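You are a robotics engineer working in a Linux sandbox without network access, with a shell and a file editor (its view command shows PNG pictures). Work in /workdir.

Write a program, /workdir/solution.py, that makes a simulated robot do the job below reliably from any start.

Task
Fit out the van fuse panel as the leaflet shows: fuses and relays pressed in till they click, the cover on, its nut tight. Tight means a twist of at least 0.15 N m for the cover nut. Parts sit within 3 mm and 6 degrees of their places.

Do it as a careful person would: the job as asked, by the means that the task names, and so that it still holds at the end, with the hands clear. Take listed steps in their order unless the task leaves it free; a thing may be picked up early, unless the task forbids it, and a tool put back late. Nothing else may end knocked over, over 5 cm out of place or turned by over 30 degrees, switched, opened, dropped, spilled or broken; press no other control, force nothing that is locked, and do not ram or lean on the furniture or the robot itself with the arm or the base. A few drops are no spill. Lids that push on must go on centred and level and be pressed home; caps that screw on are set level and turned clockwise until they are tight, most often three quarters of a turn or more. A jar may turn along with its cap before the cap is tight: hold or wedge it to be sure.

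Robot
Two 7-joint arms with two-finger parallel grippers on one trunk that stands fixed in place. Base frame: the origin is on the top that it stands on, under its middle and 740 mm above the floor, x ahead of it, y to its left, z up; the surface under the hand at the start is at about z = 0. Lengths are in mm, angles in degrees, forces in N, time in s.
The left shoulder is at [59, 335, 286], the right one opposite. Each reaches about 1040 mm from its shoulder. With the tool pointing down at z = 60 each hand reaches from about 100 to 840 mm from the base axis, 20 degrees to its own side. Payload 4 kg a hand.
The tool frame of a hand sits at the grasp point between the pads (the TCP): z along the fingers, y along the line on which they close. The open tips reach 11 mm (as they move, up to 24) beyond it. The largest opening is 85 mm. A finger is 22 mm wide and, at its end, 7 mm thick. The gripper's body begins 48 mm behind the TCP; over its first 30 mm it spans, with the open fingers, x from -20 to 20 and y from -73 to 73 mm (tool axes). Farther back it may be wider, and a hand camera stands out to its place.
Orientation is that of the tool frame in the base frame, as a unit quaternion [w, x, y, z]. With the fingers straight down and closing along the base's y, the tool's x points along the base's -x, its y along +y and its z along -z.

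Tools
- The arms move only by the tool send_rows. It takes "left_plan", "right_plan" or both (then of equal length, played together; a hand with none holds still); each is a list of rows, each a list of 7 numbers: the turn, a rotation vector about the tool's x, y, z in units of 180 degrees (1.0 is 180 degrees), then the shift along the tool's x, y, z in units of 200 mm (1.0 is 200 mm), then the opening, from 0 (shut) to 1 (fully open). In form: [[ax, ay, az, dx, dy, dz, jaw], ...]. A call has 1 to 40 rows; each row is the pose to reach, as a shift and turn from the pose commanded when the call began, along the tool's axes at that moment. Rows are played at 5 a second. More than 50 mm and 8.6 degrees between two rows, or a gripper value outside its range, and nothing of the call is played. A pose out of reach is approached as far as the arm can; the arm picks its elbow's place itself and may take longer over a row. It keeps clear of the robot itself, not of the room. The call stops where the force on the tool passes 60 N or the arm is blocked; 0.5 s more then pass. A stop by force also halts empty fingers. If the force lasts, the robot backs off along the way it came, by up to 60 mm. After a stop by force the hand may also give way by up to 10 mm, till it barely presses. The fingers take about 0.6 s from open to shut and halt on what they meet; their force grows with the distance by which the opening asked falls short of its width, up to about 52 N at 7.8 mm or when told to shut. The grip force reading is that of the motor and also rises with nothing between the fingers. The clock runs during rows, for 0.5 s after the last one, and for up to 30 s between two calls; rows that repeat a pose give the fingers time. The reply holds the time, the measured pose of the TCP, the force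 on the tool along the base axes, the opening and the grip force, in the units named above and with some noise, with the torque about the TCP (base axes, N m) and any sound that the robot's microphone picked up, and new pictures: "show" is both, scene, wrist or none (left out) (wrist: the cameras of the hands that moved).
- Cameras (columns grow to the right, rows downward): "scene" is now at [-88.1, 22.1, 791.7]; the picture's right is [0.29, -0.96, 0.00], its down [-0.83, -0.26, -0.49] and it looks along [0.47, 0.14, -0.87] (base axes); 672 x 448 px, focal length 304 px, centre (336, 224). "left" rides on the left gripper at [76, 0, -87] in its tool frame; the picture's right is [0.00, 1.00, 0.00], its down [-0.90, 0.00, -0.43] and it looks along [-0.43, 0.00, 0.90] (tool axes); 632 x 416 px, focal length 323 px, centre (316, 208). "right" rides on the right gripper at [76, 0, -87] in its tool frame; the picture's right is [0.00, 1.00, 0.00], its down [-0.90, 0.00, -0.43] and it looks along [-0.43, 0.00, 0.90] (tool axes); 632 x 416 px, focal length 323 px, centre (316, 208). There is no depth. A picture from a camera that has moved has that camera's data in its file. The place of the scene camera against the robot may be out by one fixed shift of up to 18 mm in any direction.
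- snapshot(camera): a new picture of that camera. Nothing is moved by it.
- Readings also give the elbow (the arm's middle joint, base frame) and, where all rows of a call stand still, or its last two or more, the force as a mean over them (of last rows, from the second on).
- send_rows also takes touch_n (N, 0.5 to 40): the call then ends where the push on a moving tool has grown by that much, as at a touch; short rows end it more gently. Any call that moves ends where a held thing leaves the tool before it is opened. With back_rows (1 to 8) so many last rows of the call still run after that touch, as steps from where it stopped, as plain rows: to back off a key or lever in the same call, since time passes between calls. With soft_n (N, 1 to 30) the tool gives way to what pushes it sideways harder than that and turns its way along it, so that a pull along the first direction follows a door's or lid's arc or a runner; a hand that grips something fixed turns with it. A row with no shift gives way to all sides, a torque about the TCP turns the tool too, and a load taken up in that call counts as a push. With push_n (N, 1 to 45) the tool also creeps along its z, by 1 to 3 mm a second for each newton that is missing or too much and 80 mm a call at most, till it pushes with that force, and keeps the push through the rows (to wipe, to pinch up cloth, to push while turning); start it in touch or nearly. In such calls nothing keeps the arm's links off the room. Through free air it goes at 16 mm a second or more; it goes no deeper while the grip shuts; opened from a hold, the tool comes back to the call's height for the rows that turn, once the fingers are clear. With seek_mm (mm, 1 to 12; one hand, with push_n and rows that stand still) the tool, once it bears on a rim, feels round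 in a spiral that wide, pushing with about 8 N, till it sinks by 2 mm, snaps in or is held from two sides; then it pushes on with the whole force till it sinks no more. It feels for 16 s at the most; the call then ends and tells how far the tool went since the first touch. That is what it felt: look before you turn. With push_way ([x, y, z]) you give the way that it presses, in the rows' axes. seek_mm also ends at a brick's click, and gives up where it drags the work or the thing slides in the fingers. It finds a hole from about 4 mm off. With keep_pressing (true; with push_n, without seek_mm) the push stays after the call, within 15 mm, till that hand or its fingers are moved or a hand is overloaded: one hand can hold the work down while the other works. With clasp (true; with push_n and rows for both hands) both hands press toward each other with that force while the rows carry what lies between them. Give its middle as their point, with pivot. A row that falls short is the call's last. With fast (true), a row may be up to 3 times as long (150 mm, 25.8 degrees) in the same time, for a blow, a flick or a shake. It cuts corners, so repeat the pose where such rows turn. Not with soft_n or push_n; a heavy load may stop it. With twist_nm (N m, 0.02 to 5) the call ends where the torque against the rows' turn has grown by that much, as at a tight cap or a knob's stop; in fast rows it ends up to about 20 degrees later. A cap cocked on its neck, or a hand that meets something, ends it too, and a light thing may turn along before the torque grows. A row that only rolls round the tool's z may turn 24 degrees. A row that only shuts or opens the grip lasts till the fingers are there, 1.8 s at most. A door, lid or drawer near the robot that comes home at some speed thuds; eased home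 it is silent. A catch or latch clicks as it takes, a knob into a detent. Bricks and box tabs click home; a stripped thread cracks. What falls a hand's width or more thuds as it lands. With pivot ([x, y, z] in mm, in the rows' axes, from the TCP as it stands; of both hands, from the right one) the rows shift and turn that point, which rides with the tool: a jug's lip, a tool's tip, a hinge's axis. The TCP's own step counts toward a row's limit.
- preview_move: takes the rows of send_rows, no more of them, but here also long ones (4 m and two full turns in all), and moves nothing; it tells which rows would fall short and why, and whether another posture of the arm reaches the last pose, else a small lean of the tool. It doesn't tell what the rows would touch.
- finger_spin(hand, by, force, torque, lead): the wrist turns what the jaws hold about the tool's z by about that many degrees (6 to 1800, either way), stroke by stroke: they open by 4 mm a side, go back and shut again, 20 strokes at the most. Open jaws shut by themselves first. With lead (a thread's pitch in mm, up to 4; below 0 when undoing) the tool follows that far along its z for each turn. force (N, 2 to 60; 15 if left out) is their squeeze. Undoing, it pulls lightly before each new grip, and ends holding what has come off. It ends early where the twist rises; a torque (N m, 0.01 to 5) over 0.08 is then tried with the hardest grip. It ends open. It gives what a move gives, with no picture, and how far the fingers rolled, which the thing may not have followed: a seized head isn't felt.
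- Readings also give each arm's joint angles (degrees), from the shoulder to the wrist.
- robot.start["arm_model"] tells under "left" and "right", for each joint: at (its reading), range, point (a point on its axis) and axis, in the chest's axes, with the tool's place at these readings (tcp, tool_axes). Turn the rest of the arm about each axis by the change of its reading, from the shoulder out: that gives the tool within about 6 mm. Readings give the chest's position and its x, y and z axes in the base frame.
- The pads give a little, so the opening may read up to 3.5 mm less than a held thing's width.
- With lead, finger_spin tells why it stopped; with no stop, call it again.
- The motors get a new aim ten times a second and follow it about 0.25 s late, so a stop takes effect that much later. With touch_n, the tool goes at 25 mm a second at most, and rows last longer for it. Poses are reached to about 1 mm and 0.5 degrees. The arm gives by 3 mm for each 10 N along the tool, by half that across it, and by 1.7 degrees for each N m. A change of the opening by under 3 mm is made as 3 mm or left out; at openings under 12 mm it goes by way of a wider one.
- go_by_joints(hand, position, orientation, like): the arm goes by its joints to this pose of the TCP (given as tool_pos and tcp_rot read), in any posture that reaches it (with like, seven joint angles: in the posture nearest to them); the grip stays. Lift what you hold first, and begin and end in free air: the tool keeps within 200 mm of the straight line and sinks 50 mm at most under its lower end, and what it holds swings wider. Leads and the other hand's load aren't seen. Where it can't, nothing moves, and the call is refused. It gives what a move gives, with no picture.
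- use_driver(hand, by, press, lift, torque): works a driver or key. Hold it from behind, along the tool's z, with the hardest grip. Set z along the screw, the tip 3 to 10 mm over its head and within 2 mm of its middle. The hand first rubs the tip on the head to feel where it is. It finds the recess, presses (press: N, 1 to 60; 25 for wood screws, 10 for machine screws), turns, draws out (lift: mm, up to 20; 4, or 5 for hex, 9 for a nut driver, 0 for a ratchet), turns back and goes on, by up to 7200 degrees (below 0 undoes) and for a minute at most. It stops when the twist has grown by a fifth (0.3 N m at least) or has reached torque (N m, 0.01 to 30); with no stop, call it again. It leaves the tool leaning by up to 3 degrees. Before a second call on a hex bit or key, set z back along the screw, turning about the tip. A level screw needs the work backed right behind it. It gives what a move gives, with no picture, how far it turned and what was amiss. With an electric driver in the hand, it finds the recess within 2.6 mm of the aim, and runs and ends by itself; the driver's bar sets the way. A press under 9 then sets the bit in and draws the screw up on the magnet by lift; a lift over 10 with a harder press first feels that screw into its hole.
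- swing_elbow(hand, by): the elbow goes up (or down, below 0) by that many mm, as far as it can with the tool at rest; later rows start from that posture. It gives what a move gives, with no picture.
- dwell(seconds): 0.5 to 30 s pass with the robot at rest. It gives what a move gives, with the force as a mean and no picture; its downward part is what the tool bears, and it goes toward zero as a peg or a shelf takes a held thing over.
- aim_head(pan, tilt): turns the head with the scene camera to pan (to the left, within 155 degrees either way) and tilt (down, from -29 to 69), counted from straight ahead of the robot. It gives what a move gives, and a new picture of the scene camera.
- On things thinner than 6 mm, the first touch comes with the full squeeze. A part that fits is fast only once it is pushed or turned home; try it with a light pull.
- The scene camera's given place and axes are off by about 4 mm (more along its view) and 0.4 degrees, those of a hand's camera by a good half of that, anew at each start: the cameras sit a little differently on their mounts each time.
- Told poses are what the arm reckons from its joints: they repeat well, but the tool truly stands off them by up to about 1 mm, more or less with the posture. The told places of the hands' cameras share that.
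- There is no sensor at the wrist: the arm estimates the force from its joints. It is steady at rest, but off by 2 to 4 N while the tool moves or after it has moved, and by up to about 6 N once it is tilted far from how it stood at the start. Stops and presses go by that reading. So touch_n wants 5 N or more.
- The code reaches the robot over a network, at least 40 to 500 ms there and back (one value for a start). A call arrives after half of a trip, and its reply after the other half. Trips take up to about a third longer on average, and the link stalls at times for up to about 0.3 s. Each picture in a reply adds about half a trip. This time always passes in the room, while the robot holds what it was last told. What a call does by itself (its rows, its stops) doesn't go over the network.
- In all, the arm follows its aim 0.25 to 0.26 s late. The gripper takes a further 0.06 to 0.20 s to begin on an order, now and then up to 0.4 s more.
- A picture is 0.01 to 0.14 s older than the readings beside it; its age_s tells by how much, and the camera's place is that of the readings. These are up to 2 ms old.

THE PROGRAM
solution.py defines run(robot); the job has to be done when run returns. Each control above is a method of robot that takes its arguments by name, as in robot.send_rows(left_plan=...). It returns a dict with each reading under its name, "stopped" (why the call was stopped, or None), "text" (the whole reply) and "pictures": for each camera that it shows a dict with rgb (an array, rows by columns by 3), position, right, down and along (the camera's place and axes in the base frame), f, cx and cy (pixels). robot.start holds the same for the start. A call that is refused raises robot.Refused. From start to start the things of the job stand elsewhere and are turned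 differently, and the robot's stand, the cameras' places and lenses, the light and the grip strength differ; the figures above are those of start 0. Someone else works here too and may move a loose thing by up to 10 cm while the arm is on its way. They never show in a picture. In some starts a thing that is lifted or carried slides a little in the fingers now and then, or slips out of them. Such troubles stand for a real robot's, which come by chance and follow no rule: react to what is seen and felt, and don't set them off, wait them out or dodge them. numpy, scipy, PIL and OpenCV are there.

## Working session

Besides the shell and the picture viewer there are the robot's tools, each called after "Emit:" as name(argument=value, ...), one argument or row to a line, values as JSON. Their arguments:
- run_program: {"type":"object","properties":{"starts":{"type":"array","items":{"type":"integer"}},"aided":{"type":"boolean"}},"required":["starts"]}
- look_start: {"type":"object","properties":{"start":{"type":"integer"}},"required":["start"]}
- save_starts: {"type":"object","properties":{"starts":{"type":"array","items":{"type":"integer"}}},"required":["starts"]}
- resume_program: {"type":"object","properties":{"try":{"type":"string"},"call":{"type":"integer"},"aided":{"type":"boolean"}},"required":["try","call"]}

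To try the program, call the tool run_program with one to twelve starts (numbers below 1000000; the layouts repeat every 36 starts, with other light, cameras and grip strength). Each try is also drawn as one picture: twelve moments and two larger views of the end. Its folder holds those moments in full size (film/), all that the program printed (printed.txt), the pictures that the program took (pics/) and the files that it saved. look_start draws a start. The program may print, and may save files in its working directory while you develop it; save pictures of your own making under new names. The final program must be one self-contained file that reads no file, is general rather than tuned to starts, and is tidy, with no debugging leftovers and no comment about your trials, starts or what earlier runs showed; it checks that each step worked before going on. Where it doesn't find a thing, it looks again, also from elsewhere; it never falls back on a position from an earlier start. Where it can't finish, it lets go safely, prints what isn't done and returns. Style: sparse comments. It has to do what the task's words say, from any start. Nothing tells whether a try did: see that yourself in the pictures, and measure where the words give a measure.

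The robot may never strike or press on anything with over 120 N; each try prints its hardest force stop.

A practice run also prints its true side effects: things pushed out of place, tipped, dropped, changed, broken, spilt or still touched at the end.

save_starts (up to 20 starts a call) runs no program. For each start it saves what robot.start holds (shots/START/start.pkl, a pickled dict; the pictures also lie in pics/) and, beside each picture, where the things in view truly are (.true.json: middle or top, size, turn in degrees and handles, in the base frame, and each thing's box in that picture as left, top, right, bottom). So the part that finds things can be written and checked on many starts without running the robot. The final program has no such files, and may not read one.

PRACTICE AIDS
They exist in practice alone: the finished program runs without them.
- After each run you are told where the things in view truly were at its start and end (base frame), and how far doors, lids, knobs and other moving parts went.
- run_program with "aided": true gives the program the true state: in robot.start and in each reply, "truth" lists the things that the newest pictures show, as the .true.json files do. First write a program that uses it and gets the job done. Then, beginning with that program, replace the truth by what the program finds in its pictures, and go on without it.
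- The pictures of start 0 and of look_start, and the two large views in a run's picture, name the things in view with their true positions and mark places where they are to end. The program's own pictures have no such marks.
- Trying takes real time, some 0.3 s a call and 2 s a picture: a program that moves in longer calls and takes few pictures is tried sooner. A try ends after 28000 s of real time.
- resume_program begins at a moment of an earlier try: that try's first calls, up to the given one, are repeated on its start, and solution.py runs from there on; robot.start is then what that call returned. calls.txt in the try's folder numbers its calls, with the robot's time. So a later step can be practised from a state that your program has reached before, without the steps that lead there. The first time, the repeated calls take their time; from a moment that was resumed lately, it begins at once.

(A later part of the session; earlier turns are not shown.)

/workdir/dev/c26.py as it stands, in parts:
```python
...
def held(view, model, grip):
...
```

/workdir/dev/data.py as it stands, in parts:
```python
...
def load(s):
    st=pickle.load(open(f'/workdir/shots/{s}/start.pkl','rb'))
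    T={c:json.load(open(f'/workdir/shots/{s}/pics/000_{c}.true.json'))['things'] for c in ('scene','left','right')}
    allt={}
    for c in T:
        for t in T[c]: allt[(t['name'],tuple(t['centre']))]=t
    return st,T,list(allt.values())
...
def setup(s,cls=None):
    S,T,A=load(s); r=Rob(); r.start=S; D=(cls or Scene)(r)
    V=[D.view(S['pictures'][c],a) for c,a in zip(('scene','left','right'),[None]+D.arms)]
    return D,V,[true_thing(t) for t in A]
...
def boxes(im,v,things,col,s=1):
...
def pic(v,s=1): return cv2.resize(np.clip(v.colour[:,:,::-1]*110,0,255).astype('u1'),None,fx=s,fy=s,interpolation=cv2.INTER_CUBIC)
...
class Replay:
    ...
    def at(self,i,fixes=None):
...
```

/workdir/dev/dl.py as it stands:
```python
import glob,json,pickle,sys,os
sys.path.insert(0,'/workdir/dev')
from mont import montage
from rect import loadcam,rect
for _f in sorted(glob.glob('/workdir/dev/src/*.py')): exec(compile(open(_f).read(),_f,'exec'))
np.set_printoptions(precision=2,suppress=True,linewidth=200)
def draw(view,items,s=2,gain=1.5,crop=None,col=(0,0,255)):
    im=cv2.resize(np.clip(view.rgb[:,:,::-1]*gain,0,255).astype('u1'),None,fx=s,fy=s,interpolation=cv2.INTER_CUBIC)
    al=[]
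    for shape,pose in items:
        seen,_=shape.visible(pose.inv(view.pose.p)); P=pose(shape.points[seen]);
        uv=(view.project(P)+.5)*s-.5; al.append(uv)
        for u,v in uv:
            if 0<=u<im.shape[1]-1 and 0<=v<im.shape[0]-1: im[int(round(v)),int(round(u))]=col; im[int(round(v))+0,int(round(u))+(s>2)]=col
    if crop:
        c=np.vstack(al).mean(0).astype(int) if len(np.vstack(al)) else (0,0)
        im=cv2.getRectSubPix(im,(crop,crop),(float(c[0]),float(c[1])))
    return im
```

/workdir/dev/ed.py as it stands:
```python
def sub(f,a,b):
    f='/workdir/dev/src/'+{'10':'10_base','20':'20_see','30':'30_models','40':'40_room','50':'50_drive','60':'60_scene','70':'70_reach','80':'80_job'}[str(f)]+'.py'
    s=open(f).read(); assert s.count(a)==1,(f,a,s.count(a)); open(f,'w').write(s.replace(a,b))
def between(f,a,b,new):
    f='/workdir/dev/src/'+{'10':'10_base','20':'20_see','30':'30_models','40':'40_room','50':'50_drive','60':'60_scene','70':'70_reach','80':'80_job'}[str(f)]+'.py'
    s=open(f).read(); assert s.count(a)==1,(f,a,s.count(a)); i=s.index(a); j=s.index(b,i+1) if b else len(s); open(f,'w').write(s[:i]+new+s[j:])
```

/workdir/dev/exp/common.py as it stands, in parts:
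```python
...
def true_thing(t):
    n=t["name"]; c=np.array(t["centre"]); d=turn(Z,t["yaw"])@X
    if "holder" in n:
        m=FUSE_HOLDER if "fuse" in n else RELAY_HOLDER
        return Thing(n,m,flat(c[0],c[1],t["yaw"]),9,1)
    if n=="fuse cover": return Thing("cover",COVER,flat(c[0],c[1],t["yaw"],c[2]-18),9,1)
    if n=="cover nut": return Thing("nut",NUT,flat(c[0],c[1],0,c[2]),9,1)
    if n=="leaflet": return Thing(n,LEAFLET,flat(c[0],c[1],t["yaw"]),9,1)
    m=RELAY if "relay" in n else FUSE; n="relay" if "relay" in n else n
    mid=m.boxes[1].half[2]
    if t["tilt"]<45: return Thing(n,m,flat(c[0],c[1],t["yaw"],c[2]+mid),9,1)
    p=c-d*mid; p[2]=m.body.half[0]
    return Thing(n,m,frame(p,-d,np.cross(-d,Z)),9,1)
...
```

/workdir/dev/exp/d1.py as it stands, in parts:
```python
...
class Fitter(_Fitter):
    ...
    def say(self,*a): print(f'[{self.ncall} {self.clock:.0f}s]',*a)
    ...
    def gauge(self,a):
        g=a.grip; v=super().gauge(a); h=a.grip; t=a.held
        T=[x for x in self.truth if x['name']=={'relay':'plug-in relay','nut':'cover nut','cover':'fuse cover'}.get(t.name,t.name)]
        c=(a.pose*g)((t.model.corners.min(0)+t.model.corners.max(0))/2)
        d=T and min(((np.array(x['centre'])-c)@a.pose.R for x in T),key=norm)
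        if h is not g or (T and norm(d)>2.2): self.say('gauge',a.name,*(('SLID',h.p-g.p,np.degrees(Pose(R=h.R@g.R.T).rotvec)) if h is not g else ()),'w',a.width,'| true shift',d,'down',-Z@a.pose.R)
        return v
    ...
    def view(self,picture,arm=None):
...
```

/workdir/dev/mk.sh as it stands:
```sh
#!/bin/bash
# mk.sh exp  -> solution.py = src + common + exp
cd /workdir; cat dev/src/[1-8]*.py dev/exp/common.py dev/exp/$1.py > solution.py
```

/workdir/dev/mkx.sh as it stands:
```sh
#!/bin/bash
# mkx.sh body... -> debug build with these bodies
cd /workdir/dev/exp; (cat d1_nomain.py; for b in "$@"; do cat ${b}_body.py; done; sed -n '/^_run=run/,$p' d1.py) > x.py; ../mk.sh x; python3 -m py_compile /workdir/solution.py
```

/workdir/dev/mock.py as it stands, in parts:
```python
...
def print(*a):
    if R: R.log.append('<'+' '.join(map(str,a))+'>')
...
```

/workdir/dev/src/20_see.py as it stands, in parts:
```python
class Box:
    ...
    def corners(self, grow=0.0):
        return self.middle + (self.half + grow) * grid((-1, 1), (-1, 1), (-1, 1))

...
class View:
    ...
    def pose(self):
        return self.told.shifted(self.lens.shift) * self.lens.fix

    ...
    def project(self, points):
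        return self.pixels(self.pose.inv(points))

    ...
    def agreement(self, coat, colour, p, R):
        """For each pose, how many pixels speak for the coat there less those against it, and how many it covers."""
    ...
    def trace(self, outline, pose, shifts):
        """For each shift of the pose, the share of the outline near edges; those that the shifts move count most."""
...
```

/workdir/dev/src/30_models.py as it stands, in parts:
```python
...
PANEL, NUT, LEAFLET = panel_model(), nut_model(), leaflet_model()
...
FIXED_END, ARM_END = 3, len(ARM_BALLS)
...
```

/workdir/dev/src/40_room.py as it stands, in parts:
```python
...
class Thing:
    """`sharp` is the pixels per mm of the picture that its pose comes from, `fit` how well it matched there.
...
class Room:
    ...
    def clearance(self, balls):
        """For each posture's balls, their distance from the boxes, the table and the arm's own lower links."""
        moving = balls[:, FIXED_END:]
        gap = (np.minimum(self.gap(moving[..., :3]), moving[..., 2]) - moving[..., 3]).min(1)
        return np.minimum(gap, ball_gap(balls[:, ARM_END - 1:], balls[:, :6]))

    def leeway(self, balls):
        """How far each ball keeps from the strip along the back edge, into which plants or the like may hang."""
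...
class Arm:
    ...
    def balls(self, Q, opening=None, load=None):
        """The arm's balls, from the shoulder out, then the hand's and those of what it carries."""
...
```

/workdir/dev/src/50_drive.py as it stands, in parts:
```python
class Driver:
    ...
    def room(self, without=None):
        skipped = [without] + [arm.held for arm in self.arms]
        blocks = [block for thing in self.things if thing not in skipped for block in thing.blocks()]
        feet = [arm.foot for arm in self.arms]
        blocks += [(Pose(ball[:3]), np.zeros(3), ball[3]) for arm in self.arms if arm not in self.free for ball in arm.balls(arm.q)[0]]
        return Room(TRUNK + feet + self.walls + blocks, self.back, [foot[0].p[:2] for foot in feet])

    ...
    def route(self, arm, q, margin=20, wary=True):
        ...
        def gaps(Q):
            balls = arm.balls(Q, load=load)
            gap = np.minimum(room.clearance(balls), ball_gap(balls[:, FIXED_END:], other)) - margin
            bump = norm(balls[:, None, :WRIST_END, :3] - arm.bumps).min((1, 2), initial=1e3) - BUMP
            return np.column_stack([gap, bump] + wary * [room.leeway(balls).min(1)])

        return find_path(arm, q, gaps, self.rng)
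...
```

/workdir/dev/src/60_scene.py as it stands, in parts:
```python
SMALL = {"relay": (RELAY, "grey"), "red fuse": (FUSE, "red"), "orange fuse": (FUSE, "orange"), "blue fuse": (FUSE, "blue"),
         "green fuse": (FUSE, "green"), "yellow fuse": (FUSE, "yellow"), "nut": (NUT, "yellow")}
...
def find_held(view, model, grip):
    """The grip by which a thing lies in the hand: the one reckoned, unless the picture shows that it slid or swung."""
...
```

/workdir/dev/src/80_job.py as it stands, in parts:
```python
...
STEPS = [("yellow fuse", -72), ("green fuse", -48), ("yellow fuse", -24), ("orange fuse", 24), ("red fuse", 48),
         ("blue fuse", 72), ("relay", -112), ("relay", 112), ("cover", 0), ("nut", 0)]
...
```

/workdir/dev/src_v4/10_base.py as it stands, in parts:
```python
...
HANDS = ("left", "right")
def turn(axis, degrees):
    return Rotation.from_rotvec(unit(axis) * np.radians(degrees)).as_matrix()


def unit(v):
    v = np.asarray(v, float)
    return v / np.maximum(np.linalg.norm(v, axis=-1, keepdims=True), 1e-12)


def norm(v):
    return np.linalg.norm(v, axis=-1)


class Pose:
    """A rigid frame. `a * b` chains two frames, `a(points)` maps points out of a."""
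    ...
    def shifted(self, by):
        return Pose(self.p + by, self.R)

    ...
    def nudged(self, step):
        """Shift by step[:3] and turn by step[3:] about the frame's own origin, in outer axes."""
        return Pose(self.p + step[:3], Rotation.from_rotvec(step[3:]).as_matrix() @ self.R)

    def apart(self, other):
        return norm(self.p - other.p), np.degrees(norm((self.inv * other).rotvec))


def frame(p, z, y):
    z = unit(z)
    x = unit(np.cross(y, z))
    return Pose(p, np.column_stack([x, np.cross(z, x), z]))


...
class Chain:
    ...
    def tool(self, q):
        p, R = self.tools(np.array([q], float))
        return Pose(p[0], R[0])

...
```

```bash
cd /workdir/dev; grep -h -E "REFUSED|POSTURE" /workdir/runs/03[67]*/log.txt | sed -E 's/go_by_joints was refused: it found no way there; nothing moved//' | cut -c1-330 | head -24; cat > t7.py <<'E'
from data import *
D,V,T=setup(11)
a=D.arms[1]
for q in ([ 30.6,14.1,36.3,99.,-11.6,59.,-105.4],[52.64,-51.19,-1.51,115.24,-35.91,15.1,-82.8],[-45.4,-45.1,9.6,115.5,-105.5,110.4,-50.8]):
    b=a.balls(q)[0]; t=a.chain.tool(q)
    print(b[[2,8,14],:3].round().tolist(),t.p.round(),t.R[:,2].round(2),D.room().clearance(a.balls(q)))
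print(a.chain.limits, a.chain.points)
E
export OMP_NUM_THREADS=1 OPENBLAS_NUM_THREADS=1; python3 t7.py; awk '/^\[5[2-9] |^\[6[0-6] /' /workdir/runs/037_start47/log.txt | cut -c1-200
```

```text
[116 256s] REFUSED  {'position': array([ 239.7, -172.3,  147.1]), 'like': array([ -19.6,   53. , -102. ,  133.5,   53.3,   71.5,  156.8])} [array([  16.5,   57.3,  -79. ,   68. , -124.7,  -88.3,   97.8]), array([-47.7,  84.4, -63.6, 122.4, -16.8,  41. , 130.6])]
[107 294s] REFUSED  {'position': array([ -60.9, -506.1, 1023.9]), 'like': array([ 46.3, -46.1, -36.3,  25.2,  57.4,  84.1, -30.7])} [array([ -77.8,   26.3, -110. ,  119.9,   26. ,   71.3, -133.2]), array([ 64.7,  -3.1, -47.1,  25.5,  39.6,  94.1,  -9.8])]
[108 296s] REFUSED  {'position': array([ -60.9, -506.1, 1023.9]), 'like': array([ 46.3, -46.1, -36.3,  25.2,  57.4,  84.1, -30.7])} [array([ -77.8,   26.3, -110. ,  119.9,   26. ,   71.3, -133.2]), array([ 55.2, -25. , -40. ,  25.6,  46.5,  88.6, -20.1])]
[1689 4785s] REFUSED  {'position': array([-344. , -420.3,  555.9]), 'like': array([ -51.8, -106.7,   68.6,  108.4,  139.5,  -45.9,  -91. ])} [array([ -65.9,   23.6,   88.9,   80.8,  -23.8,   98. , -118.9]), array([-27.3, -44. ,  91.7, 122.3, 144.3, -59.5, -61.5])]
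[1866 5298s] REFUSED  {'position': array([194.8, -26.2, 146.2]), 'like': array([ 26.4,  25.8, -52.3, 119.9,  27.9,  47.1,  -5.5])} [array([-55.9,  66.9, -76.3, 120.1,   7.3,  55.4,   7.8]), array([  31.3,   25.8,  -53.1,  124.7,   76.7,   29.1, -113.2])]
[27 98s] REFUSED  {'position': array([389.2,  55.8, 140.1]), 'like': array([ 29.2,  44.8,   0.1,  79.5, -14.7,  82.7, -24.4])} [array([ -26.9,   58. ,  -14.9,  139.6, -143.7,   63.8, -157.1]), array([ -24.4,   55.9,   71.1,   51.1,  -52.5,   98.6, -107.2])]
[308 974s] REFUSED  {'position': array([686.6, 314.7, 737.4]), 'like': array([ -71.5,   26.5, -100.1,   81. ,   70.5,   16.7,  -50.7])} [array([ -95.1,   -3.1, -116.1,   79.1,   87.1,  -25.2,  -42.6]), array([ -24.6,   55.5,   70. ,   51.1,  -51.6,   98.2, -107.5])]
[308 974s] REFUSED  {'position': array([602.8, 154.2, 852.6]), 'like': array([ -83.3,   11.7, -108.1,   80.1,   78.8,   -4.3,  -46.7])} [array([ -95.1,   -3.1, -116.1,   79.1,   87.1,  -25.2,  -42.6]), array([ -24.6,   55.5,   70. ,   51.1,  -51.6,   98.2, -107.5])]
[194 484s] REFUSED  {'position': array([195.3, -26.1, 146.9]), 'like': array([ 26.3,  25.7, -52.4, 119.7,  27.8,  47.4,  84.3])} [array([-54.9,  69. , -48.9, 111.1, -36.3,  52.4, 140. ]), array([ 20.6,  36.4, -14.3, 114.5,  77.9, -27.2,  60. ])]
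[59 150s] REFUSED  {'position': array([162.5, -92.6, 758. ]), 'like': array([ 52.6, -51.2,  -1.5, 115.2, -35.9,  15.1, -82.8])} [array([  37.9,   61.4,  -74.5,   78.5, -121.5,  -82.6,  -20.1]), array([ 38.8, -18.3,  15.7, 107.2, -25.8,  37.5, -92.3])]
[61 157s] POSTURE from [  30.6   14.1   36.3   99.   -11.6   59.  -105.4] to [ 52.64 -51.19  -1.51 115.24 -35.91  15.1  -82.8 ] at [ -45.4  -45.1    9.6  115.5 -105.5  110.4  -50.8]
[100 233s] REFUSED  {'position': array([440.3,  89.1, 154.6]), 'like': array([  42.8,   45.6,   31. ,  115. , -102.3,   74.5, -121. ])} [array([ -63.3,   35.1,  -75.2,   94.8, -145.3,  -77.6,  -17.2]), array([ 63.5,  53. ,  27.3,  64.7, -23. ,  67.4, -12.9])]
[183 315s] REFUSED  {'position': array([347.7,  54.2, 146.2]), 'like': array([ 95.4,  58.5,  84.9,  95.3, -58.8,  82.9,  -3.7])} [array([ -16.1,   16.3,    1.7,   96.1,   -0.6,   67.8, -162.1]), array([106. ,  38. ,  74.5, 120.4, -80.3,  44. ,  76.1])]
[[63.0, -335.0, 286.0], [155.0, -282.0, 693.0], [448.0, -316.0, 583.0]] [ 507. -311.  280.] [ 0.19  0.01 -0.98] [37.]
[[64.0, -333.0, 286.0], [-135.0, -594.0, 549.0], [25.0, -361.0, 687.0]] [163. -93. 758.] [0.44 0.87 0.23] [37.]
[[56.0, -334.0, 286.0], [-153.0, -122.0, 584.0], [24.0, -361.0, 687.0]] [162. -93. 758.] [0.45 0.87 0.23] [37.]
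[[-175.  175.]
 [-126.  126.]
 [-175.  175.]
 [   2.  145.]
 [-175.  175.]
 [-117.  117.]
 [-175.  175.]] [[  59.97 -330.12  157.4 ]
 [  59.9  -335.5   285.7 ]
 [  59.99 -341.87  496.19]
 [  59.99 -335.56  706.5 ]
 [  59.96 -329.17  914.93]
 [  60.03 -328.94 1020.93]
 [  60.11 -328.78 1188.33]]
[52 134s]    . send_rows left {'touch_n': 7} p [ 244.6 -178.6   71.6] F [-1.3 -0.4  1.6] w 28.8 | stopped in row 11 (left hand): touch
[53 136s]    . send_rows left {'push_n': 33} p [ 245.  -178.9   65.8] F [-0.1  7.8 33.3] w 28.8 | heard: snap
[54 138s]    . send_rows left {'push_n': 3} p [ 245.  -178.8   65.8] F [ 2.  -2.8  3. ] w 28.8 | 
[57 143s]    done
[57 143s] === FIT green fuse -48
[59 150s] REFUSED go_by_joints was refused: it found no way there; nothing moved {'position': array([162.5, -92.6, 758. ]), 'like': array([ 52.6, -51.2,  -1.5, 115.2, -35.9,  15.1, -82.8])} [array([  
[61 157s] POSTURE from [  30.6   14.1   36.3   99.   -11.6   59.  -105.4] to [ 52.64 -51.19  -1.51 115.24 -35.91  15.1  -82.8 ] at [ -45.4  -45.1    9.6  115.5 -105.5  110.4  -50.8]
[61 157s] park left
[66 172s] grasp green fuse right cost 30 tilt 0 open 48 sharp 1.63 fit 0.84 up [1. 0. 0.] [59.48 99.28  4.45] d [-0.14  0.17  0.  ] yaw -0.4
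```

```bash
cd /workdir/dev; awk '/FIT red/{f=1} /FIT blue/{f=0} f' /workdir/runs/037_start39/log.txt | cut -c1-200; cat > t5.py <<'E'
from data import *
R=Replay(sys.argv[1]); ims=[]
for n in map(int,sys.argv[2:]):
    i=[k for k,r in enumerate(R.rec) if r['n']==n][0]
    v=R.at(i); a=v.arm; g=find_held(v,a.held.model,a.grip)
    im=pic(v,3); boxes(im,v,[Thing('',a.held.model,v.tool*a.grip)],(0,0,255),3); im2=pic(v,3); boxes(im2,v,[Thing('',a.held.model,v.tool*g)],(255,0,0),3)
    c=(v.project(a.held.pose.p)*3).astype(int)
    ims.append(np.hstack([cv2.getRectSubPix(x,(400,400),tuple(map(float,c))) for x in (pic(v,3),im,im2)]))
cv2.imwrite('/workdir/view/a.png',np.vstack(ims))
E
export OMP_NUM_THREADS=1 OPENBLAS_NUM_THREADS=1; python3 t5.py 037_start39 254
```

```text
[234 584s] === FIT red fuse 48
[234 584s] park left
[237 592s] grasp red fuse right cost 28 tilt 0 open 48 sharp 1.59 fit 0.86 up [1. 0. 0.] [328.59  21.4    4.45] d [-0.49 -0.05  0.  ] yaw 0.3
[241 602s]    width 33.6
[241 602s] hand_over right
[249 623s]    width 28.8
[249 623s] insert left
[249 623s] park right
[254 634s] gauge left SLID [3.94 0.   2.75] [ -0. -24.   0.] w 28.8 | true shift [ 0.7   0.6  -0.18] down [0. 0. 1.]
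[254 634s] panel_in [-0.28  0.1  -0.  ] -0.13
the red fuse lies awry in the hand; trying again
[254 634s] insert left
[256 645s] gauge left w 28.8 | true shift [-0.46  0.25 -2.15] down [-0.41  0.    0.91]
[256 645s] panel_in [-0.31 -0.08 -0.  ] 0.06
[259 652s]    . send_rows left {'touch_n': 7} p [195.6 -82.4  77.2] F [ 0.1  0.7 -0.5] w 28.8 | stopped in row 7 (left hand): touch
[260 654s]    . send_rows left {'push_n': 21} p [195.2 -82.   76.9] F [-0.9  7.6 19.8] w 28.8 | 
[261 664s]    . send_rows left {'push_n': 21, 'seek_mm': 5.5} p [194.6 -79.5  71.6] F [-1.3  0.2  3.9] w 28.8 | the left tool went since the first touch: [-0.6, 2.5, -5.8] | stopped in row 5 (left han
[262 667s]    . send_rows left {'push_n': 33} p [194.7 -81.8  68. ] F [ 0.3  5.6 32.5] w 28.8 | 
[263 671s]    . send_rows left {'push_n': 33} p [194.5 -83.3  67.1] F [ 1.  -1.5 32.1] w 28.8 | 
[264 673s]    . send_rows left {'push_n': 3} p [194.8 -83.9  67.3] F [ 0.8 -5.7  4.3] w 28.8 | 
[266 677s] PRESS
[268 682s]    . send_rows left {'touch_n': 8} p [194.3 -98.5  83.3] F [ 0.2  0.7 -1. ] w 0.0 | stopped in row 9 (left hand): touch
[269 684s]    . send_rows left {'push_n': 45} p [194.7 -99.8  76.4] F [-0.2  6.2 44.7] w 0.0 | heard: snap
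[270 686s]    . send_rows left {'push_n': 3} p [194.7 -98.2  76.9] F [-0.4  0.8  2.9] w 0.0 | 
[272 690s]    done
```

View /workdir/view/a.png

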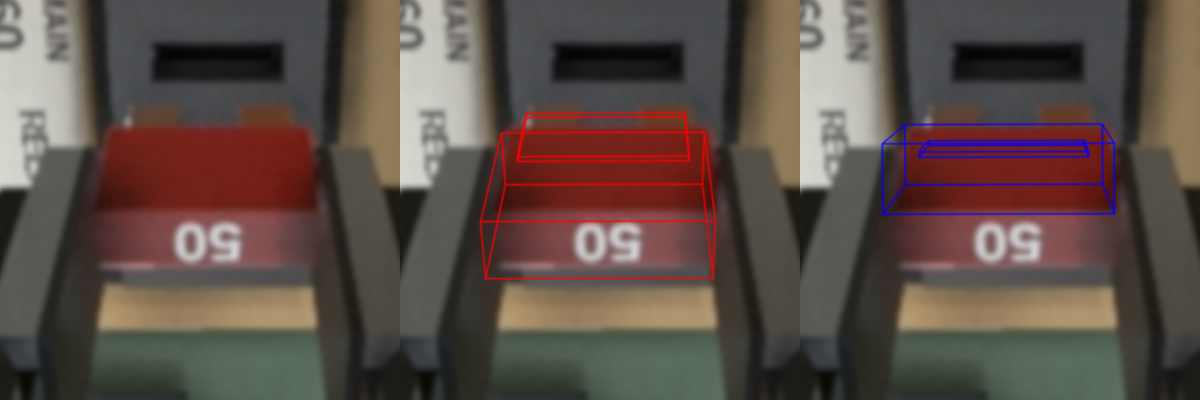

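```bash
cd /workdir/dev; cat > g1.py <<'E'
from data import *
out=[]
for d in sorted(glob.glob('/workdir/runs/03[1-9]_*/records.pkl')):
    run=d.split('/')[-2]
    try: R=Replay(run)
    except Exception as e: print(run,e); continue
    for i,r in enumerate(R.rec):
        if 'gauge' in r['stack'] and r['arm']:
            a=r['arms'][HANDS.index(r['arm'])]
            if a['held'] is None or r['things'][a['held']]['name']=='cover': continue
            name=r['things'][a['held']]['name']
            T=[x for x in r['truth'] if x['name']=={'relay':'plug-in relay','nut':'cover nut'}.get(name,name)]
            if not T: continue
            t=min(T,key=lambda x:norm(np.array(x['centre'])-a['pose'][0]))
            out.append((run,i,r['n'],name,t))
pickle.dump(out,open('gauges.pkl','wb')); print(len(out)); print(out[5]); print([o for o in out if o[0]=='037_start39' and o[2] in(254,256)])
E
export OMP_NUM_THREADS=1 OPENBLAS_NUM_THREADS=1; python3 g1.py; cat exp/common.py | head -40
```

```text
288
('032_start1', 18, 105, 'yellow fuse', {'name': 'yellow fuse', 'centre': [193.0, -127.0, 113.0], 'size': [9.0, 29.0, 34.0], 'yaw': -90.0, 'tilt': 0, 'foot_top_z': [96.0, 129.0]})
[('037_start39', 56, 254, 'red fuse', {'name': 'red fuse', 'centre': [195.0, -98.0, 115.0], 'size': [9.0, 29.0, 34.0], 'yaw': 90.0, 'tilt': 0, 'foot_top_z': [98.0, 132.0]}), ('037_start39', 57, 256, 'red fuse', {'name': 'red fuse', 'centre': [195.0, -97.0, 116.0], 'size': [9.0, 29.0, 34.0], 'yaw': -91.0, 'tilt': 24, 'foot_top_z': [98.0, 133.0]})]

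import pickle
np.set_printoptions(precision=2, suppress=True, linewidth=200)
def true_thing(t):
    n=t["name"]; c=np.array(t["centre"]); d=turn(Z,t["yaw"])@X
    if "holder" in n:
        m=FUSE_HOLDER if "fuse" in n else RELAY_HOLDER
        return Thing(n,m,flat(c[0],c[1],t["yaw"]),9,1)
    if n=="fuse cover": return Thing("cover",COVER,flat(c[0],c[1],t["yaw"],c[2]-18),9,1)
    if n=="cover nut": return Thing("nut",NUT,flat(c[0],c[1],0,c[2]),9,1)
    if n=="leaflet": return Thing(n,LEAFLET,flat(c[0],c[1],t["yaw"]),9,1)
    m=RELAY if "relay" in n else FUSE; n="relay" if "relay" in n else n
    mid=m.boxes[1].half[2]
    if t["tilt"]<45: return Thing(n,m,flat(c[0],c[1],t["yaw"],c[2]+mid),9,1)
    p=c-d*mid; p[2]=m.body.half[0]
    return Thing(n,m,frame(p,-d,np.cross(-d,Z)),9,1)
def rep(D,arm,tag,r=None):
    print(tag,arm.name,'pos',arm.pose.p,'off',arm.aim.inv(arm.pose.p),'F',arm.force,'w',arm.width, (r or {}).get(arm.name+'_finger_force'),'t',(r or {}).get('clock'),(r or {}).get('stopped'))
    if r: 
        extra=[l for l in r['text'].split('\n') if not any(l.startswith(k) for k in('left_','right_','clock','chest','head pan','picture'))]
        if extra: print('   ',' | '.join(extra)[:600])
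def tr(D,arm,n):
    r=D.call('snapshot',camera=arm.name)
    for t in r.get('truth',[]):
        if n in t['name'] and 'holder' not in t['name']: print('   ',t['name'],t['centre'],t['yaw'],t['tilt'],arm.pose.p)
```

```bash
cd /workdir/dev; cat > g2.py <<'E'
from data import *
import time
G=pickle.load(open('gauges.pkl','rb'))
def held2(view, model, grip, colour, lam, least=0.45):
    reckoned, closing, fits = view.tool * grip, view.tool.R[:, 1], []
    shifts = np.outer(np.linspace(-10, 10, 51), unit(np.cross(closing, reckoned.p - view.pose.p)))
    view.open[:] = 1; view.maps={}
    most=None
    for angle in (0, *range(4, 41, 2), *range(-4, -41, -2)):
        pose = reckoned.nudged(np.r_[0, 0, 0, np.radians(angle) * closing])
        scores = view.trace(model.outline, pose, shifts) - 0.012 * norm(shifts) - 0.003 * abs(angle) - 0.06 * bool(angle)
        votes,area = view.agreement(model.coat,colour,pose.p+shifts,np.tile(pose.R,(len(shifts),1,1)))
        fits.append((pose,scores,votes,area))
    most=max(f[3].max() for f in fits)
    out=[]
    for l in lam:
        best=max(((s+l*v/most).max(),k,(s+l*v/most).argmax()) for k,(p,s,v,a) in enumerate(fits))
        p,s,v,a=fits[best[1]]; pose=p.shifted(shifts[best[2]])
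        out.append(view.tool.inv * pose if s[best[2]] > least and max(pose.apart(reckoned)) > 2.2 else grip)
    return out
LAM=(0,0.3,0.6,1,2); rows=[]; cur=None; rng=np.random.default_rng(0)
for run,i,n,name,t in G:
    if cur!=run: R=Replay(run); cur=run
    v=R.at(i); a=v.arm; m=a.held.model; mid=(m.corners.min(0)+m.corners.max(0))/2
    def err(g):
        p=v.tool*g; d=(np.array(t['centre'])-p(mid)); way=unit(np.cross(v.tool.R[:,1],p.p-v.pose.p))
        return d@way, np.degrees(np.arccos(np.clip(p.R[2,2],-1,1)))-t['tilt']
    if m is NUT: tilt=min(t['tilt'],180-t['tilt'])
    pert=Pose(a.grip.p+rng.choice([-1,1])*rng.uniform(2,5)*turn(Y,rng.uniform(0,180))@X,turn(Y,rng.choice([0,1])*rng.uniform(-20,20))@a.grip.R)
    res=[err(a.grip)]+[err(g) for g in held2(v,m,a.grip,SMALL[name][1],LAM)]
    res2=[err(pert)]+[err(g) for g in held2(v,m,pert,SMALL[name][1],LAM)]
    rows.append((run,n,name,res,res2))
pickle.dump(rows,open('g2.pkl','wb'))
E
cat > g3.py <<'E'
import pickle,numpy as np
np.set_printoptions(precision=1,suppress=True,linewidth=200)
rows=pickle.load(open('g2.pkl','rb'))
for kind in('fuse','relay','nut'):
  for k in (3,4):
    E=np.abs(np.array([r[k] for r in rows if kind in r[2]]))
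    print(kind,len(E),'shift>2',(E[...,0]>2).sum(0),'shift>3',(E[...,0]>3).sum(0),'tilt>5',(E[...,1]>5).sum(0),'tilt>10',(E[...,1]>10).sum(0))
for r in rows:
    E=np.array(r[3])
    if (np.abs(E)>(2.6,5)).any(): print(r[:3],E[:,0],E[:,1])
E
export OMP_NUM_THREADS=1 OPENBLAS_NUM_THREADS=1; time python3 g2.py; python3 g3.py
```

```text
fuse 196 shift>2 [7 2 2 2 2 6] shift>3 [2 0 0 0 0 3] tilt>5 [ 2  3  3  2 14 26] tilt>10 [ 1  3  3  2 13 25]
fuse 196 shift>2 [101  15  13  13  13  17] shift>3 [64  4  2  3  4  7] tilt>5 [42 21 19 24 28 33] tilt>10 [29 17 14 19 23 30]
relay 79 shift>2 [4 2 2 2 2 1] shift>3 [1 0 0 0 0 0] tilt>5 [1 0 0 0 0 1] tilt>10 [0 0 0 0 0 1]
relay 79 shift>2 [44 10  9  9 11 13] shift>3 [27  1  1  1  3  4] tilt>5 [27  4  2  3  4  6] tilt>10 [16  1  0  0  1  2]
nut 13 shift>2 [0 0 0 0 0 0] shift>3 [0 0 0 0 0 0] tilt>5 [0 0 0 0 0 0] tilt>10 [0 0 0 0 0 0]
nut 13 shift>2 [8 0 0 0 0 0] shift>3 [5 0 0 0 0 0] tilt>5 [4 1 1 1 1 1] tilt>10 [4 1 1 1 1 1]
('032_start1', 105, 'yellow fuse') [1.2 1.2 1.2 1.2 1.6 1.6] [ 0.  0.  0.  0. 34. 34.]
('032_start22', 403, 'red fuse') [-2.9 -0.1 -0.1 -0.1 -0.1 -0.1] [-3.8 -0.1 -0.1 -0.1 -0.1 -0.1]
('032_start22', 456, 'blue fuse') [2.9 0.  0.  0.  0.  0. ] [0.1 0.1 0.1 0.1 0.1 0.1]
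('032_start25', 47, 'yellow fuse') [ 3.6  0.7  0.7  0.7 -0.6 -0.6] [-0.9 -0.9 -0.9 -0.9 21.  21. ]
('032_start25', 87, 'green fuse') [-0.7 -0.7 -0.7 -0.7 -0.9 -0.9] [ 0.1  0.1  0.1  0.1 22.1 22.1]
('032_start25', 201, 'blue fuse') [ 3.5 -0.2 -0.2 -0.2 -0.2 -0.6] [-0.9 -0.9 -0.9 -0.9 -0.9 -0.9]
('032_start31', 58, 'yellow fuse') [-0.6 -0.6 -0.6 -0.6 -0.6  2.8] [-2.8 -2.8 -2.8 -2.8 -2.8 36.8]
('032_start31', 88, 'green fuse') [ 1.4  1.4  1.4  1.4 -0.5 -0.5] [-0.8 -0.8 -0.8 -0.8 22.9 22.9]
('032_start31', 119, 'yellow fuse') [-0.1 -0.1 -0.1 -0.1 -1.7 -1.7] [ 0.1  0.1  0.1  0.1 24.  24. ]
('032_start35', 68, 'yellow fuse') [-0.8 -0.8 -0.8 -0.8 -0.8  1. ] [ 0.2  0.2  0.2  0.2  0.2 36.2]
('032_start5', 57, 'yellow fuse') [ 2.9  0.5  0.5  0.5 -0.9 -0.9] [-0.7 -0.7 -0.7 -0.7 21.1 21.1]
('032_start5', 110, 'yellow fuse') [-0.4 -0.4 -0.4 -0.4 -1.4 -1.4] [-0.9 -0.9 -0.9 -0.9 21.1 21.1]
('032_start5', 138, 'orange fuse') [-0.6 -0.6 -0.6 -0.6 -1.2 -1.2] [-0.9 -0.9 -0.9 -0.9 21.  21. ]
('032_start5', 434, 'relay') [ 2.8 -0.1 -0.1 -0.1 -0.1 -0.1] [0.1 0.1 0.1 0.1 0.1 0.1]
('033_start3', 58, 'yellow fuse') [-0.5 -0.5 -0.5 -0.5 -0.5  0.4] [ 0.1  0.1  0.1  0.1  0.1 34.1]
('033_start5', 101, 'yellow fuse') [2.1 2.1 2.1 2.1 2.1 3.7] [ 0.1  0.1  0.1  0.1  0.1 38. ]
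('033_start5', 142, 'green fuse') [1.  1.2 1.2 1.2 1.2 1.2] [ 8. -2. -2. -2. -2. -2.]
('033_start5', 156, 'green fuse') [0.6 0.6 0.6 0.6 0.6 3.9] [-1.6 -1.6 -1.6 -1.6 -1.6 35.8]
('034_start31', 469, 'relay') [ 0.1 -0.6 -0.6 -0.6 -0.6 -0.6] [-5.9 -2.  -2.  -2.  -2.  -2. ]
('034_start5', 96, 'green fuse') [1.7 0.9 0.9 0.9 0.1 0.1] [  0.9 -15.1 -15.1 -15.1 -21.1 -21.1]
('036_start19', 40, 'yellow fuse') [-0.7 -0.7 -0.7 -0.7 -0.7 -2. ] [ 0.3  0.3  0.3  0.3  0.3 21.7]
('036_start19', 69, 'green fuse') [ 0.7  0.7  0.7  0.7  0.7 -1.3] [ 0.1  0.1  0.1  0.1  0.1 24. ]
('036_start3', 1869, 'yellow fuse') [-0.4 -0.4 -0.4 -0.4 -0.4 -1.1] [-0.9 -0.9 -0.9 -0.9 -0.9 23.1]
('036_start3', 1898, 'orange fuse') [-0.5 -0.5 -0.5 -0.5 -0.5 -0.9] [ 0.2  0.2  0.2  0.2  0.2 24.2]
('036_start32', 47, 'green fuse') [ 0.7  0.7  0.7  0.7 -0.2 -0.2] [0.3 0.3 0.3 0.3 9.7 9.7]
('037_start39', 226, 'orange fuse') [ 0.6  0.6  0.6  0.6  0.6 -1.7] [ 0.3  0.3  0.3  0.3  0.3 23.8]
('037_start39', 254, 'red fuse') [ 0.4 -1.9 -1.9  0.4  0.4  0.4] [ 0.1 23.9 23.9  0.1  0.1  0.1]
('037_start39', 256, 'red fuse') [-1.5 -1.5 -1.5 -0.4 -0.4 -0.4] [-23.8 -23.8 -23.8  -0.1  -0.1  -0.1]
('037_start39', 369, 'relay') [ 3.1 -0.1 -0.1 -0.1 -0.1 -0.1] [-0.6 -0.6 -0.6 -0.6 -0.6 -0.6]
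('037_start47', 49, 'yellow fuse') [ 0.1  0.1  0.1  0.1 -0.8 -0.8] [ 0.3  0.3  0.3  0.3 22.3 22.3]
('037_start47', 259, 'relay') [0.1 0.1 0.1 0.1 0.1 1.8] [ -0.1  -0.1  -0.1  -0.1  -0.1 -14.1]
('037_start56', 52, 'yellow fuse') [ 0.3  0.3  0.3 -0.8 -0.8 -0.8] [ 0.2  0.2  0.2 23.9 23.9 23.9]
('037_start56', 81, 'green fuse') [ 0.8  0.8  0.8  0.8  0.8 -1.2] [ 0.1  0.1  0.1  0.1  0.1 23.9]
('037_start56', 113, 'yellow fuse') [-0.1 -0.1 -0.1 -0.1 -1.3 -1.3] [ 0.2  0.2  0.2  0.2 24.1 24.1]
('037_start56', 142, 'orange fuse') [ 0.2  0.2  0.2  0.2 -1.4 -1.4] [ 0.2  0.2  0.2  0.2 24.2 24.2]
('037_start68', 320, 'yellow fuse') [-0.2 -0.2 -0.2 -0.2 -0.2  4.2] [-0.8 -0.8 -0.8 -0.8 -0.8 37.2]
real	2m5.376s
user	1m59.799s
sys	0m3.423s
```

```bash
cd /workdir/dev; cat > g2.py <<'E'
from data import *
G=pickle.load(open('gauges.pkl','rb'))
ANG=np.array((0, *range(4, 41, 2), *range(-4, -41, -2)))
rows=[]; cur=None; rng=np.random.default_rng(0)
for run,i,n,name,t in G:
    if cur!=run: R=Replay(run); cur=run
    v=R.at(i); a=v.arm; m=a.held.model; mid=(m.corners.min(0)+m.corners.max(0))/2
    v.open[:]=1; v.maps={}
    pert=Pose(a.grip.p+rng.choice([-1,1])*rng.uniform(2,5)*turn(Y,rng.uniform(0,180))@X,turn(Y,rng.choice([0,1])*rng.uniform(-20,20))@a.grip.R)
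    res=[]
    for g in (a.grip,pert):
        reck,cl=v.tool*g,v.tool.R[:,1]; way=unit(np.cross(cl, reck.p - v.pose.p)); shifts=np.outer(np.linspace(-10,10,51),way); S=[]
        for angle in ANG:
            pose = reck.nudged(np.r_[0, 0, 0, np.radians(angle) * cl])
            votes,area=v.agreement(m.coat,SMALL[name][1],pose.p+shifts,np.tile(pose.R,(51,1,1)))
            S.append([v.trace(m.outline,pose,shifts),votes,area,(np.array(t['centre'])-pose(mid)-shifts)@way,np.full(51,np.degrees(np.arccos(np.clip(pose.R[2,2],-1,1)))-t['tilt'])])
        res.append(np.array(S,np.float32))
    rows.append((run,n,name,res))
pickle.dump(rows,open('g2.pkl','wb'))
E
cat > g3.py <<'E'
import pickle,numpy as np,itertools
rows=pickle.load(open('g2.pkl','rb'))
ANG=np.array((0, *range(4, 41, 2), *range(-4, -41, -2)))[:,None]; SH=np.abs(np.linspace(-10,10,51))
D=np.array([r[3] for r in rows if abs(r[3][0][0,4,0])<5])
for lam,pen,per in itertools.product((0,0.3,0.5),(0.06,0.1,0.15),(0.003,0.005)):
    o=[]
    for k in(0,1):
        S=D[:,k]; sc=S[:,:,0]-0.012*SH-per*np.abs(ANG)-pen*(ANG!=0); tot=sc+lam*S[:,:,1]/S[:,:,2].max((1,2),keepdims=True)
        b=tot.reshape(len(S),-1).argmax(1); ai,si=np.unravel_index(b,tot.shape[1:]); n=np.arange(len(S))
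        keep=(sc[n,ai,si]<=0.45)|((ai==0)&(SH[si]<=2.2)); ai[keep]=0; si[keep]=25
        e,t=np.abs(S[n,ai,3,si]),np.abs(S[n,ai,4,si]); o+=[(e>2).sum(),(e>3).sum(),(t>5).sum(),(t>10).sum(),'|']
    print(lam,pen,per,*o)
E
export OMP_NUM_THREADS=1 OPENBLAS_NUM_THREADS=1; python3 g2.py; python3 g3.py
```

```text
0 0.06 0.003 4 0 2 2 | 25 5 25 18 |
0 0.06 0.005 4 0 1 0 | 27 7 23 14 |
0 0.1 0.003 4 0 1 1 | 30 8 29 21 |
0 0.1 0.005 4 0 1 0 | 32 9 33 22 |
0 0.15 0.003 4 0 0 0 | 36 13 41 26 |
0 0.15 0.005 4 0 0 0 | 40 17 43 27 |
0.3 0.06 0.003 4 0 2 2 | 22 3 22 15 |
0.3 0.06 0.005 4 0 1 0 | 26 6 26 17 |
0.3 0.1 0.003 4 0 1 1 | 27 7 28 20 |
0.3 0.1 0.005 4 0 1 0 | 30 7 32 23 |
0.3 0.15 0.003 4 0 0 0 | 35 13 40 26 |
0.3 0.15 0.005 4 0 0 0 | 37 16 44 28 |
0.5 0.06 0.003 4 0 2 2 | 21 3 25 17 |
0.5 0.06 0.005 4 0 1 0 | 26 6 26 17 |
0.5 0.1 0.003 4 0 1 1 | 27 7 32 23 |
0.5 0.1 0.005 4 0 1 0 | 30 7 31 22 |
0.5 0.15 0.003 4 0 0 0 | 34 12 39 27 |
0.5 0.15 0.005 4 0 0 0 | 37 15 42 27 |
```

```bash
cd /workdir/dev; cat > e.py <<'E'
from ed import *
sub(60,"0.003 * abs(angle)","0.005 * abs(angle)")
sub(50,'''            return np.column_stack([gap, bump] + wary * [room.leeway(balls).min(1)])
''','''            upright = norm(balls[:, ARM_END - 1, :2] - arm.foot[0].p[:2]) - 100  # a wrist over the shoulder is singular
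            return np.column_stack([gap, bump] + wary * [upright, room.leeway(balls).min(1)])
''')
E
python3 e.py; cat > exp/d4_body.py <<'E'
_Fitter3=Fitter
STEPS[:]=STEPS[-2:]
INJECT=('cover',)
class Fitter(_Fitter3):
    fooled=False
    def grasp(self,plan,thing):
        super().grasp(plan,thing)
        if thing.name=='nut' and not self.fooled:
            self.fooled=True; arm=plan.arm; arm.grip=frame(arm.grip.p,-arm.grip.R[:,2],Y); self.say('FOOLED')
    def enter(self,arm,home,*a):
        r=super().enter(arm,home,*a); self.say('enter',r,arm.pose.p[2]-home.p[2],[(t['centre'],t['tilt']) for t in self.truth if t['name']=='cover nut']); return r
E
./mkx.sh d3 d4
```

```text
(no output)
```

Emit:
run_program(
  starts=[2,6,9,10],
  aided=true,
)

```text
start 2: the program ran to its end; ended at 14393 s after 7492 calls; force stops 0; side effects: none; picture: runs/038_start2/film.png
truly, at the start (base frame, mm): fuse cover middle [201.0, -12.0, 18.0], turned -129.0 degrees; yellow fuse middle [721.0, 441.0, 5.0], turned -166.0 degrees; green fuse middle [653.0, 372.0, 5.0], turned 142.0 degrees; yellow fuse middle [515.0, 683.0, 5.0], turned 132.0 degrees; orange fuse middle [303.0, 409.0, 5.0], turned 174.0 degrees; red fuse middle [577.0, 358.0, 5.0], turned -2.0 degrees; blue fuse middle [652.0, 548.0, 5.0], turned -18.0 degrees; plug-in relay middle [65.0, 203.0, 14.0], turned 148.0 degrees; plug-in relay middle [159.0, 276.0, 14.0], turned -80.0 degrees; cover nut middle [477.0, 244.0, 7.0], turned -144.0 degrees; brown fuse middle [537.0, 523.0, 20.0], turned -135.0 degrees; leaflet middle [679.0, 105.0, 133.0], turned -129.0 degrees; fuse holder middle [537.0, 523.0, 8.0], turned -135.0 degrees; relay holder middle [106.0, 92.0, 8.0], turned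 -135.0 degrees
truly, at the end (base frame, mm): fuse cover middle [315.0, 250.0, 44.0], turned -135.0 degrees; yellow fuse middle [721.0, 441.0, 5.0], turned -166.0 degrees; green fuse middle [653.0, 372.0, 5.0], turned 142.0 degrees; orange fuse middle [303.0, 409.0, 5.0], turned 174.0 degrees; red fuse middle [577.0, 358.0, 5.0], turned -2.0 degrees; blue fuse middle [652.0, 548.0, 5.0], turned -18.0 degrees; plug-in relay middle [65.0, 203.0, 14.0], turned 148.0 degrees; plug-in relay middle [159.0, 276.0, 14.0], turned -80.0 degrees; cover nut middle [477.0, 244.0, 7.0], turned -144.0 degrees; brown fuse middle [537.0, 523.0, 20.0], turned -135.0 degrees; fuse holder middle [537.0, 523.0, 8.0], turned -135.0 degrees; leaflet middle [679.0, 105.0, 133.0], turned -129.0 degrees
38 retries; Not done: cover, nut, tightening the nut

start 6: the program ran to its end; ended at 3846 s after 2875 calls; force stops 0; side effects: pressed on strays with the arm or base; picture: runs/038_start6/film.png
truly, at the start (base frame, mm): fuse cover middle [362.0, -155.0, 18.0], turned 95.0 degrees; yellow fuse middle [115.0, -35.0, 5.0], turned 95.0 degrees; green fuse middle [445.0, 10.0, 5.0], turned -36.0 degrees; yellow fuse middle [411.0, 276.0, 5.0], turned 132.0 degrees; orange fuse middle [316.0, 299.0, 5.0], turned -92.0 degrees; red fuse middle [272.0, 63.0, 5.0], turned -122.0 degrees; blue fuse middle [284.0, 135.0, 5.0], turned 145.0 degrees; plug-in relay middle [286.0, -565.0, 14.0], turned -160.0 degrees; plug-in relay middle [371.0, -378.0, 14.0], turned -166.0 degrees; cover nut middle [450.0, 125.0, 7.0], turned -73.0 degrees; leaflet middle [611.0, -103.0, 133.0], turned -90.0 degrees; brown fuse middle [210.0, 150.0, 20.0], turned -90.0 degrees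; fuse holder middle [210.0, 150.0, 8.0], turned -90.0 degrees
truly, at the end (base frame, mm): fuse cover middle [245.0, -200.0, 44.0], turned 90.0 degrees; yellow fuse middle [115.0, -35.0, 5.0], turned 95.0 degrees; green fuse middle [445.0, 10.0, 5.0], turned -36.0 degrees; yellow fuse middle [411.0, 276.0, 5.0], turned 132.0 degrees; orange fuse middle [316.0, 299.0, 5.0], turned -92.0 degrees; red fuse middle [272.0, 63.0, 5.0], turned -122.0 degrees; blue fuse middle [284.0, 135.0, 5.0], turned 145.0 degrees; plug-in relay middle [286.0, -565.0, 14.0], turned -160.0 degrees; plug-in relay middle [371.0, -378.0, 14.0], turned -166.0 degrees; cover nut middle [450.0, 125.0, 7.0], turned -73.0 degrees; relay holder middle [210.0, -460.0, 8.0], turned -90.0 degrees; brown fuse middle [210.0, 150.0, 20.0], turned -90.0 degrees
1 retries; Not done: cover, nut, tightening the nut

start 9: the program ran to its end; ended at 987 s after 509 calls; force stops 0; side effects: none; picture: runs/038_start9/film.png
truly, at the start (base frame, mm): fuse cover middle [342.0, 3.0, 18.0], turned 50.0 degrees; yellow fuse middle [554.0, 669.0, 5.0], turned 87.0 degrees; green fuse middle [639.0, 377.0, 5.0], turned 170.0 degrees; yellow fuse middle [343.0, 164.0, 5.0], turned 159.0 degrees; orange fuse middle [523.0, 292.0, 5.0], turned -121.0 degrees; red fuse middle [256.0, 424.0, 5.0], turned 131.0 degrees; blue fuse middle [420.0, 442.0, 5.0], turned -37.0 degrees; plug-in relay middle [249.0, 43.0, 14.0], turned 39.0 degrees; plug-in relay middle [160.0, 3.0, 14.0], turned -55.0 degrees; cover nut middle [469.0, 157.0, 7.0], turned 171.0 degrees; brown fuse middle [537.0, 523.0, 20.0], turned -135.0 degrees; fuse holder middle [537.0, 523.0, 8.0], turned -135.0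 degrees; leaflet middle [564.0, -1.0, 133.0], turned -133.0 degrees; relay holder middle [106.0, 92.0, 8.0], turned -135.0 degrees
truly, at the end (base frame, mm): fuse cover middle [315.0, 252.0, 44.0], turned 45.0 degrees; yellow fuse middle [554.0, 669.0, 5.0], turned 87.0 degrees; green fuse middle [639.0, 377.0, 5.0], turned 170.0 degrees; yellow fuse middle [344.0, 166.0, 5.0], turned 152.0 degrees; orange fuse middle [523.0, 292.0, 5.0], turned -121.0 degrees; red fuse middle [256.0, 424.0, 5.0], turned 131.0 degrees; blue fuse middle [420.0, 442.0, 5.0], turned -37.0 degrees; plug-in relay middle [235.0, 25.0, 14.0], turned 33.0 degrees; plug-in relay middle [160.0, 3.0, 14.0], turned -55.0 degrees; cover nut middle [315.0, 251.0, 69.0], turned 44.0 degrees; relay holder middle [106.0, 92.0, 8.0], turned -135.0 degrees
7 retries; The panel is fitted out.

start 10: the program ran to its end; ended at 6946 s after 2664 calls; force stops 0; side effects: none; picture: runs/038_start10/film.png
truly, at the start (base frame, mm): fuse cover middle [399.0, -328.0, 18.0], turned -78.0 degrees; yellow fuse middle [354.0, 12.0, 5.0], turned 41.0 degrees; green fuse middle [280.0, 92.0, 5.0], turned 54.0 degrees; yellow fuse middle [374.0, -148.0, 5.0], turned -97.0 degrees; orange fuse middle [297.0, 265.0, 5.0], turned -4.0 degrees; red fuse middle [109.0, 8.0, 5.0], turned -11.0 degrees; blue fuse middle [87.0, 118.0, 5.0], turned -79.0 degrees; plug-in relay middle [254.0, -364.0, 14.0], turned 15.0 degrees; plug-in relay middle [148.0, -131.0, 14.0], turned 159.0 degrees; cover nut middle [365.0, 72.0, 7.0], turned 112.0 degrees; leaflet middle [617.0, -146.0, 133.0], turned -86.0 degrees; brown fuse middle [210.0, 200.0, 20.0], turned -90.0 degrees; fuse holder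 middle [210.0, 200.0, 8.0], turned -90.0 degrees; relay holder middle [210.0, -410.0, 8.0], turned -90.0 degrees
truly, at the end (base frame, mm): fuse cover middle [245.0, -155.0, 63.0], turned 73.0 degrees; yellow fuse middle [354.0, 12.0, 5.0], turned 41.0 degrees; green fuse middle [280.0, 92.0, 5.0], turned 54.0 degrees; yellow fuse middle [374.0, -148.0, 5.0], turned -97.0 degrees; orange fuse middle [297.0, 265.0, 5.0], turned -4.0 degrees; red fuse middle [109.0, 8.0, 5.0], turned -11.0 degrees; blue fuse middle [87.0, 118.0, 5.0], turned -79.0 degrees; plug-in relay middle [254.0, -364.0, 14.0], turned 15.0 degrees; plug-in relay middle [148.0, -131.0, 14.0], turned 159.0 degrees; cover nut middle [365.0, 72.0, 7.0], turned 112.0 degrees; relay holder middle [210.0, -410.0, 8.0], turned -90.0 degrees
38 retries; Not done: cover, nut, tightening the nut
```

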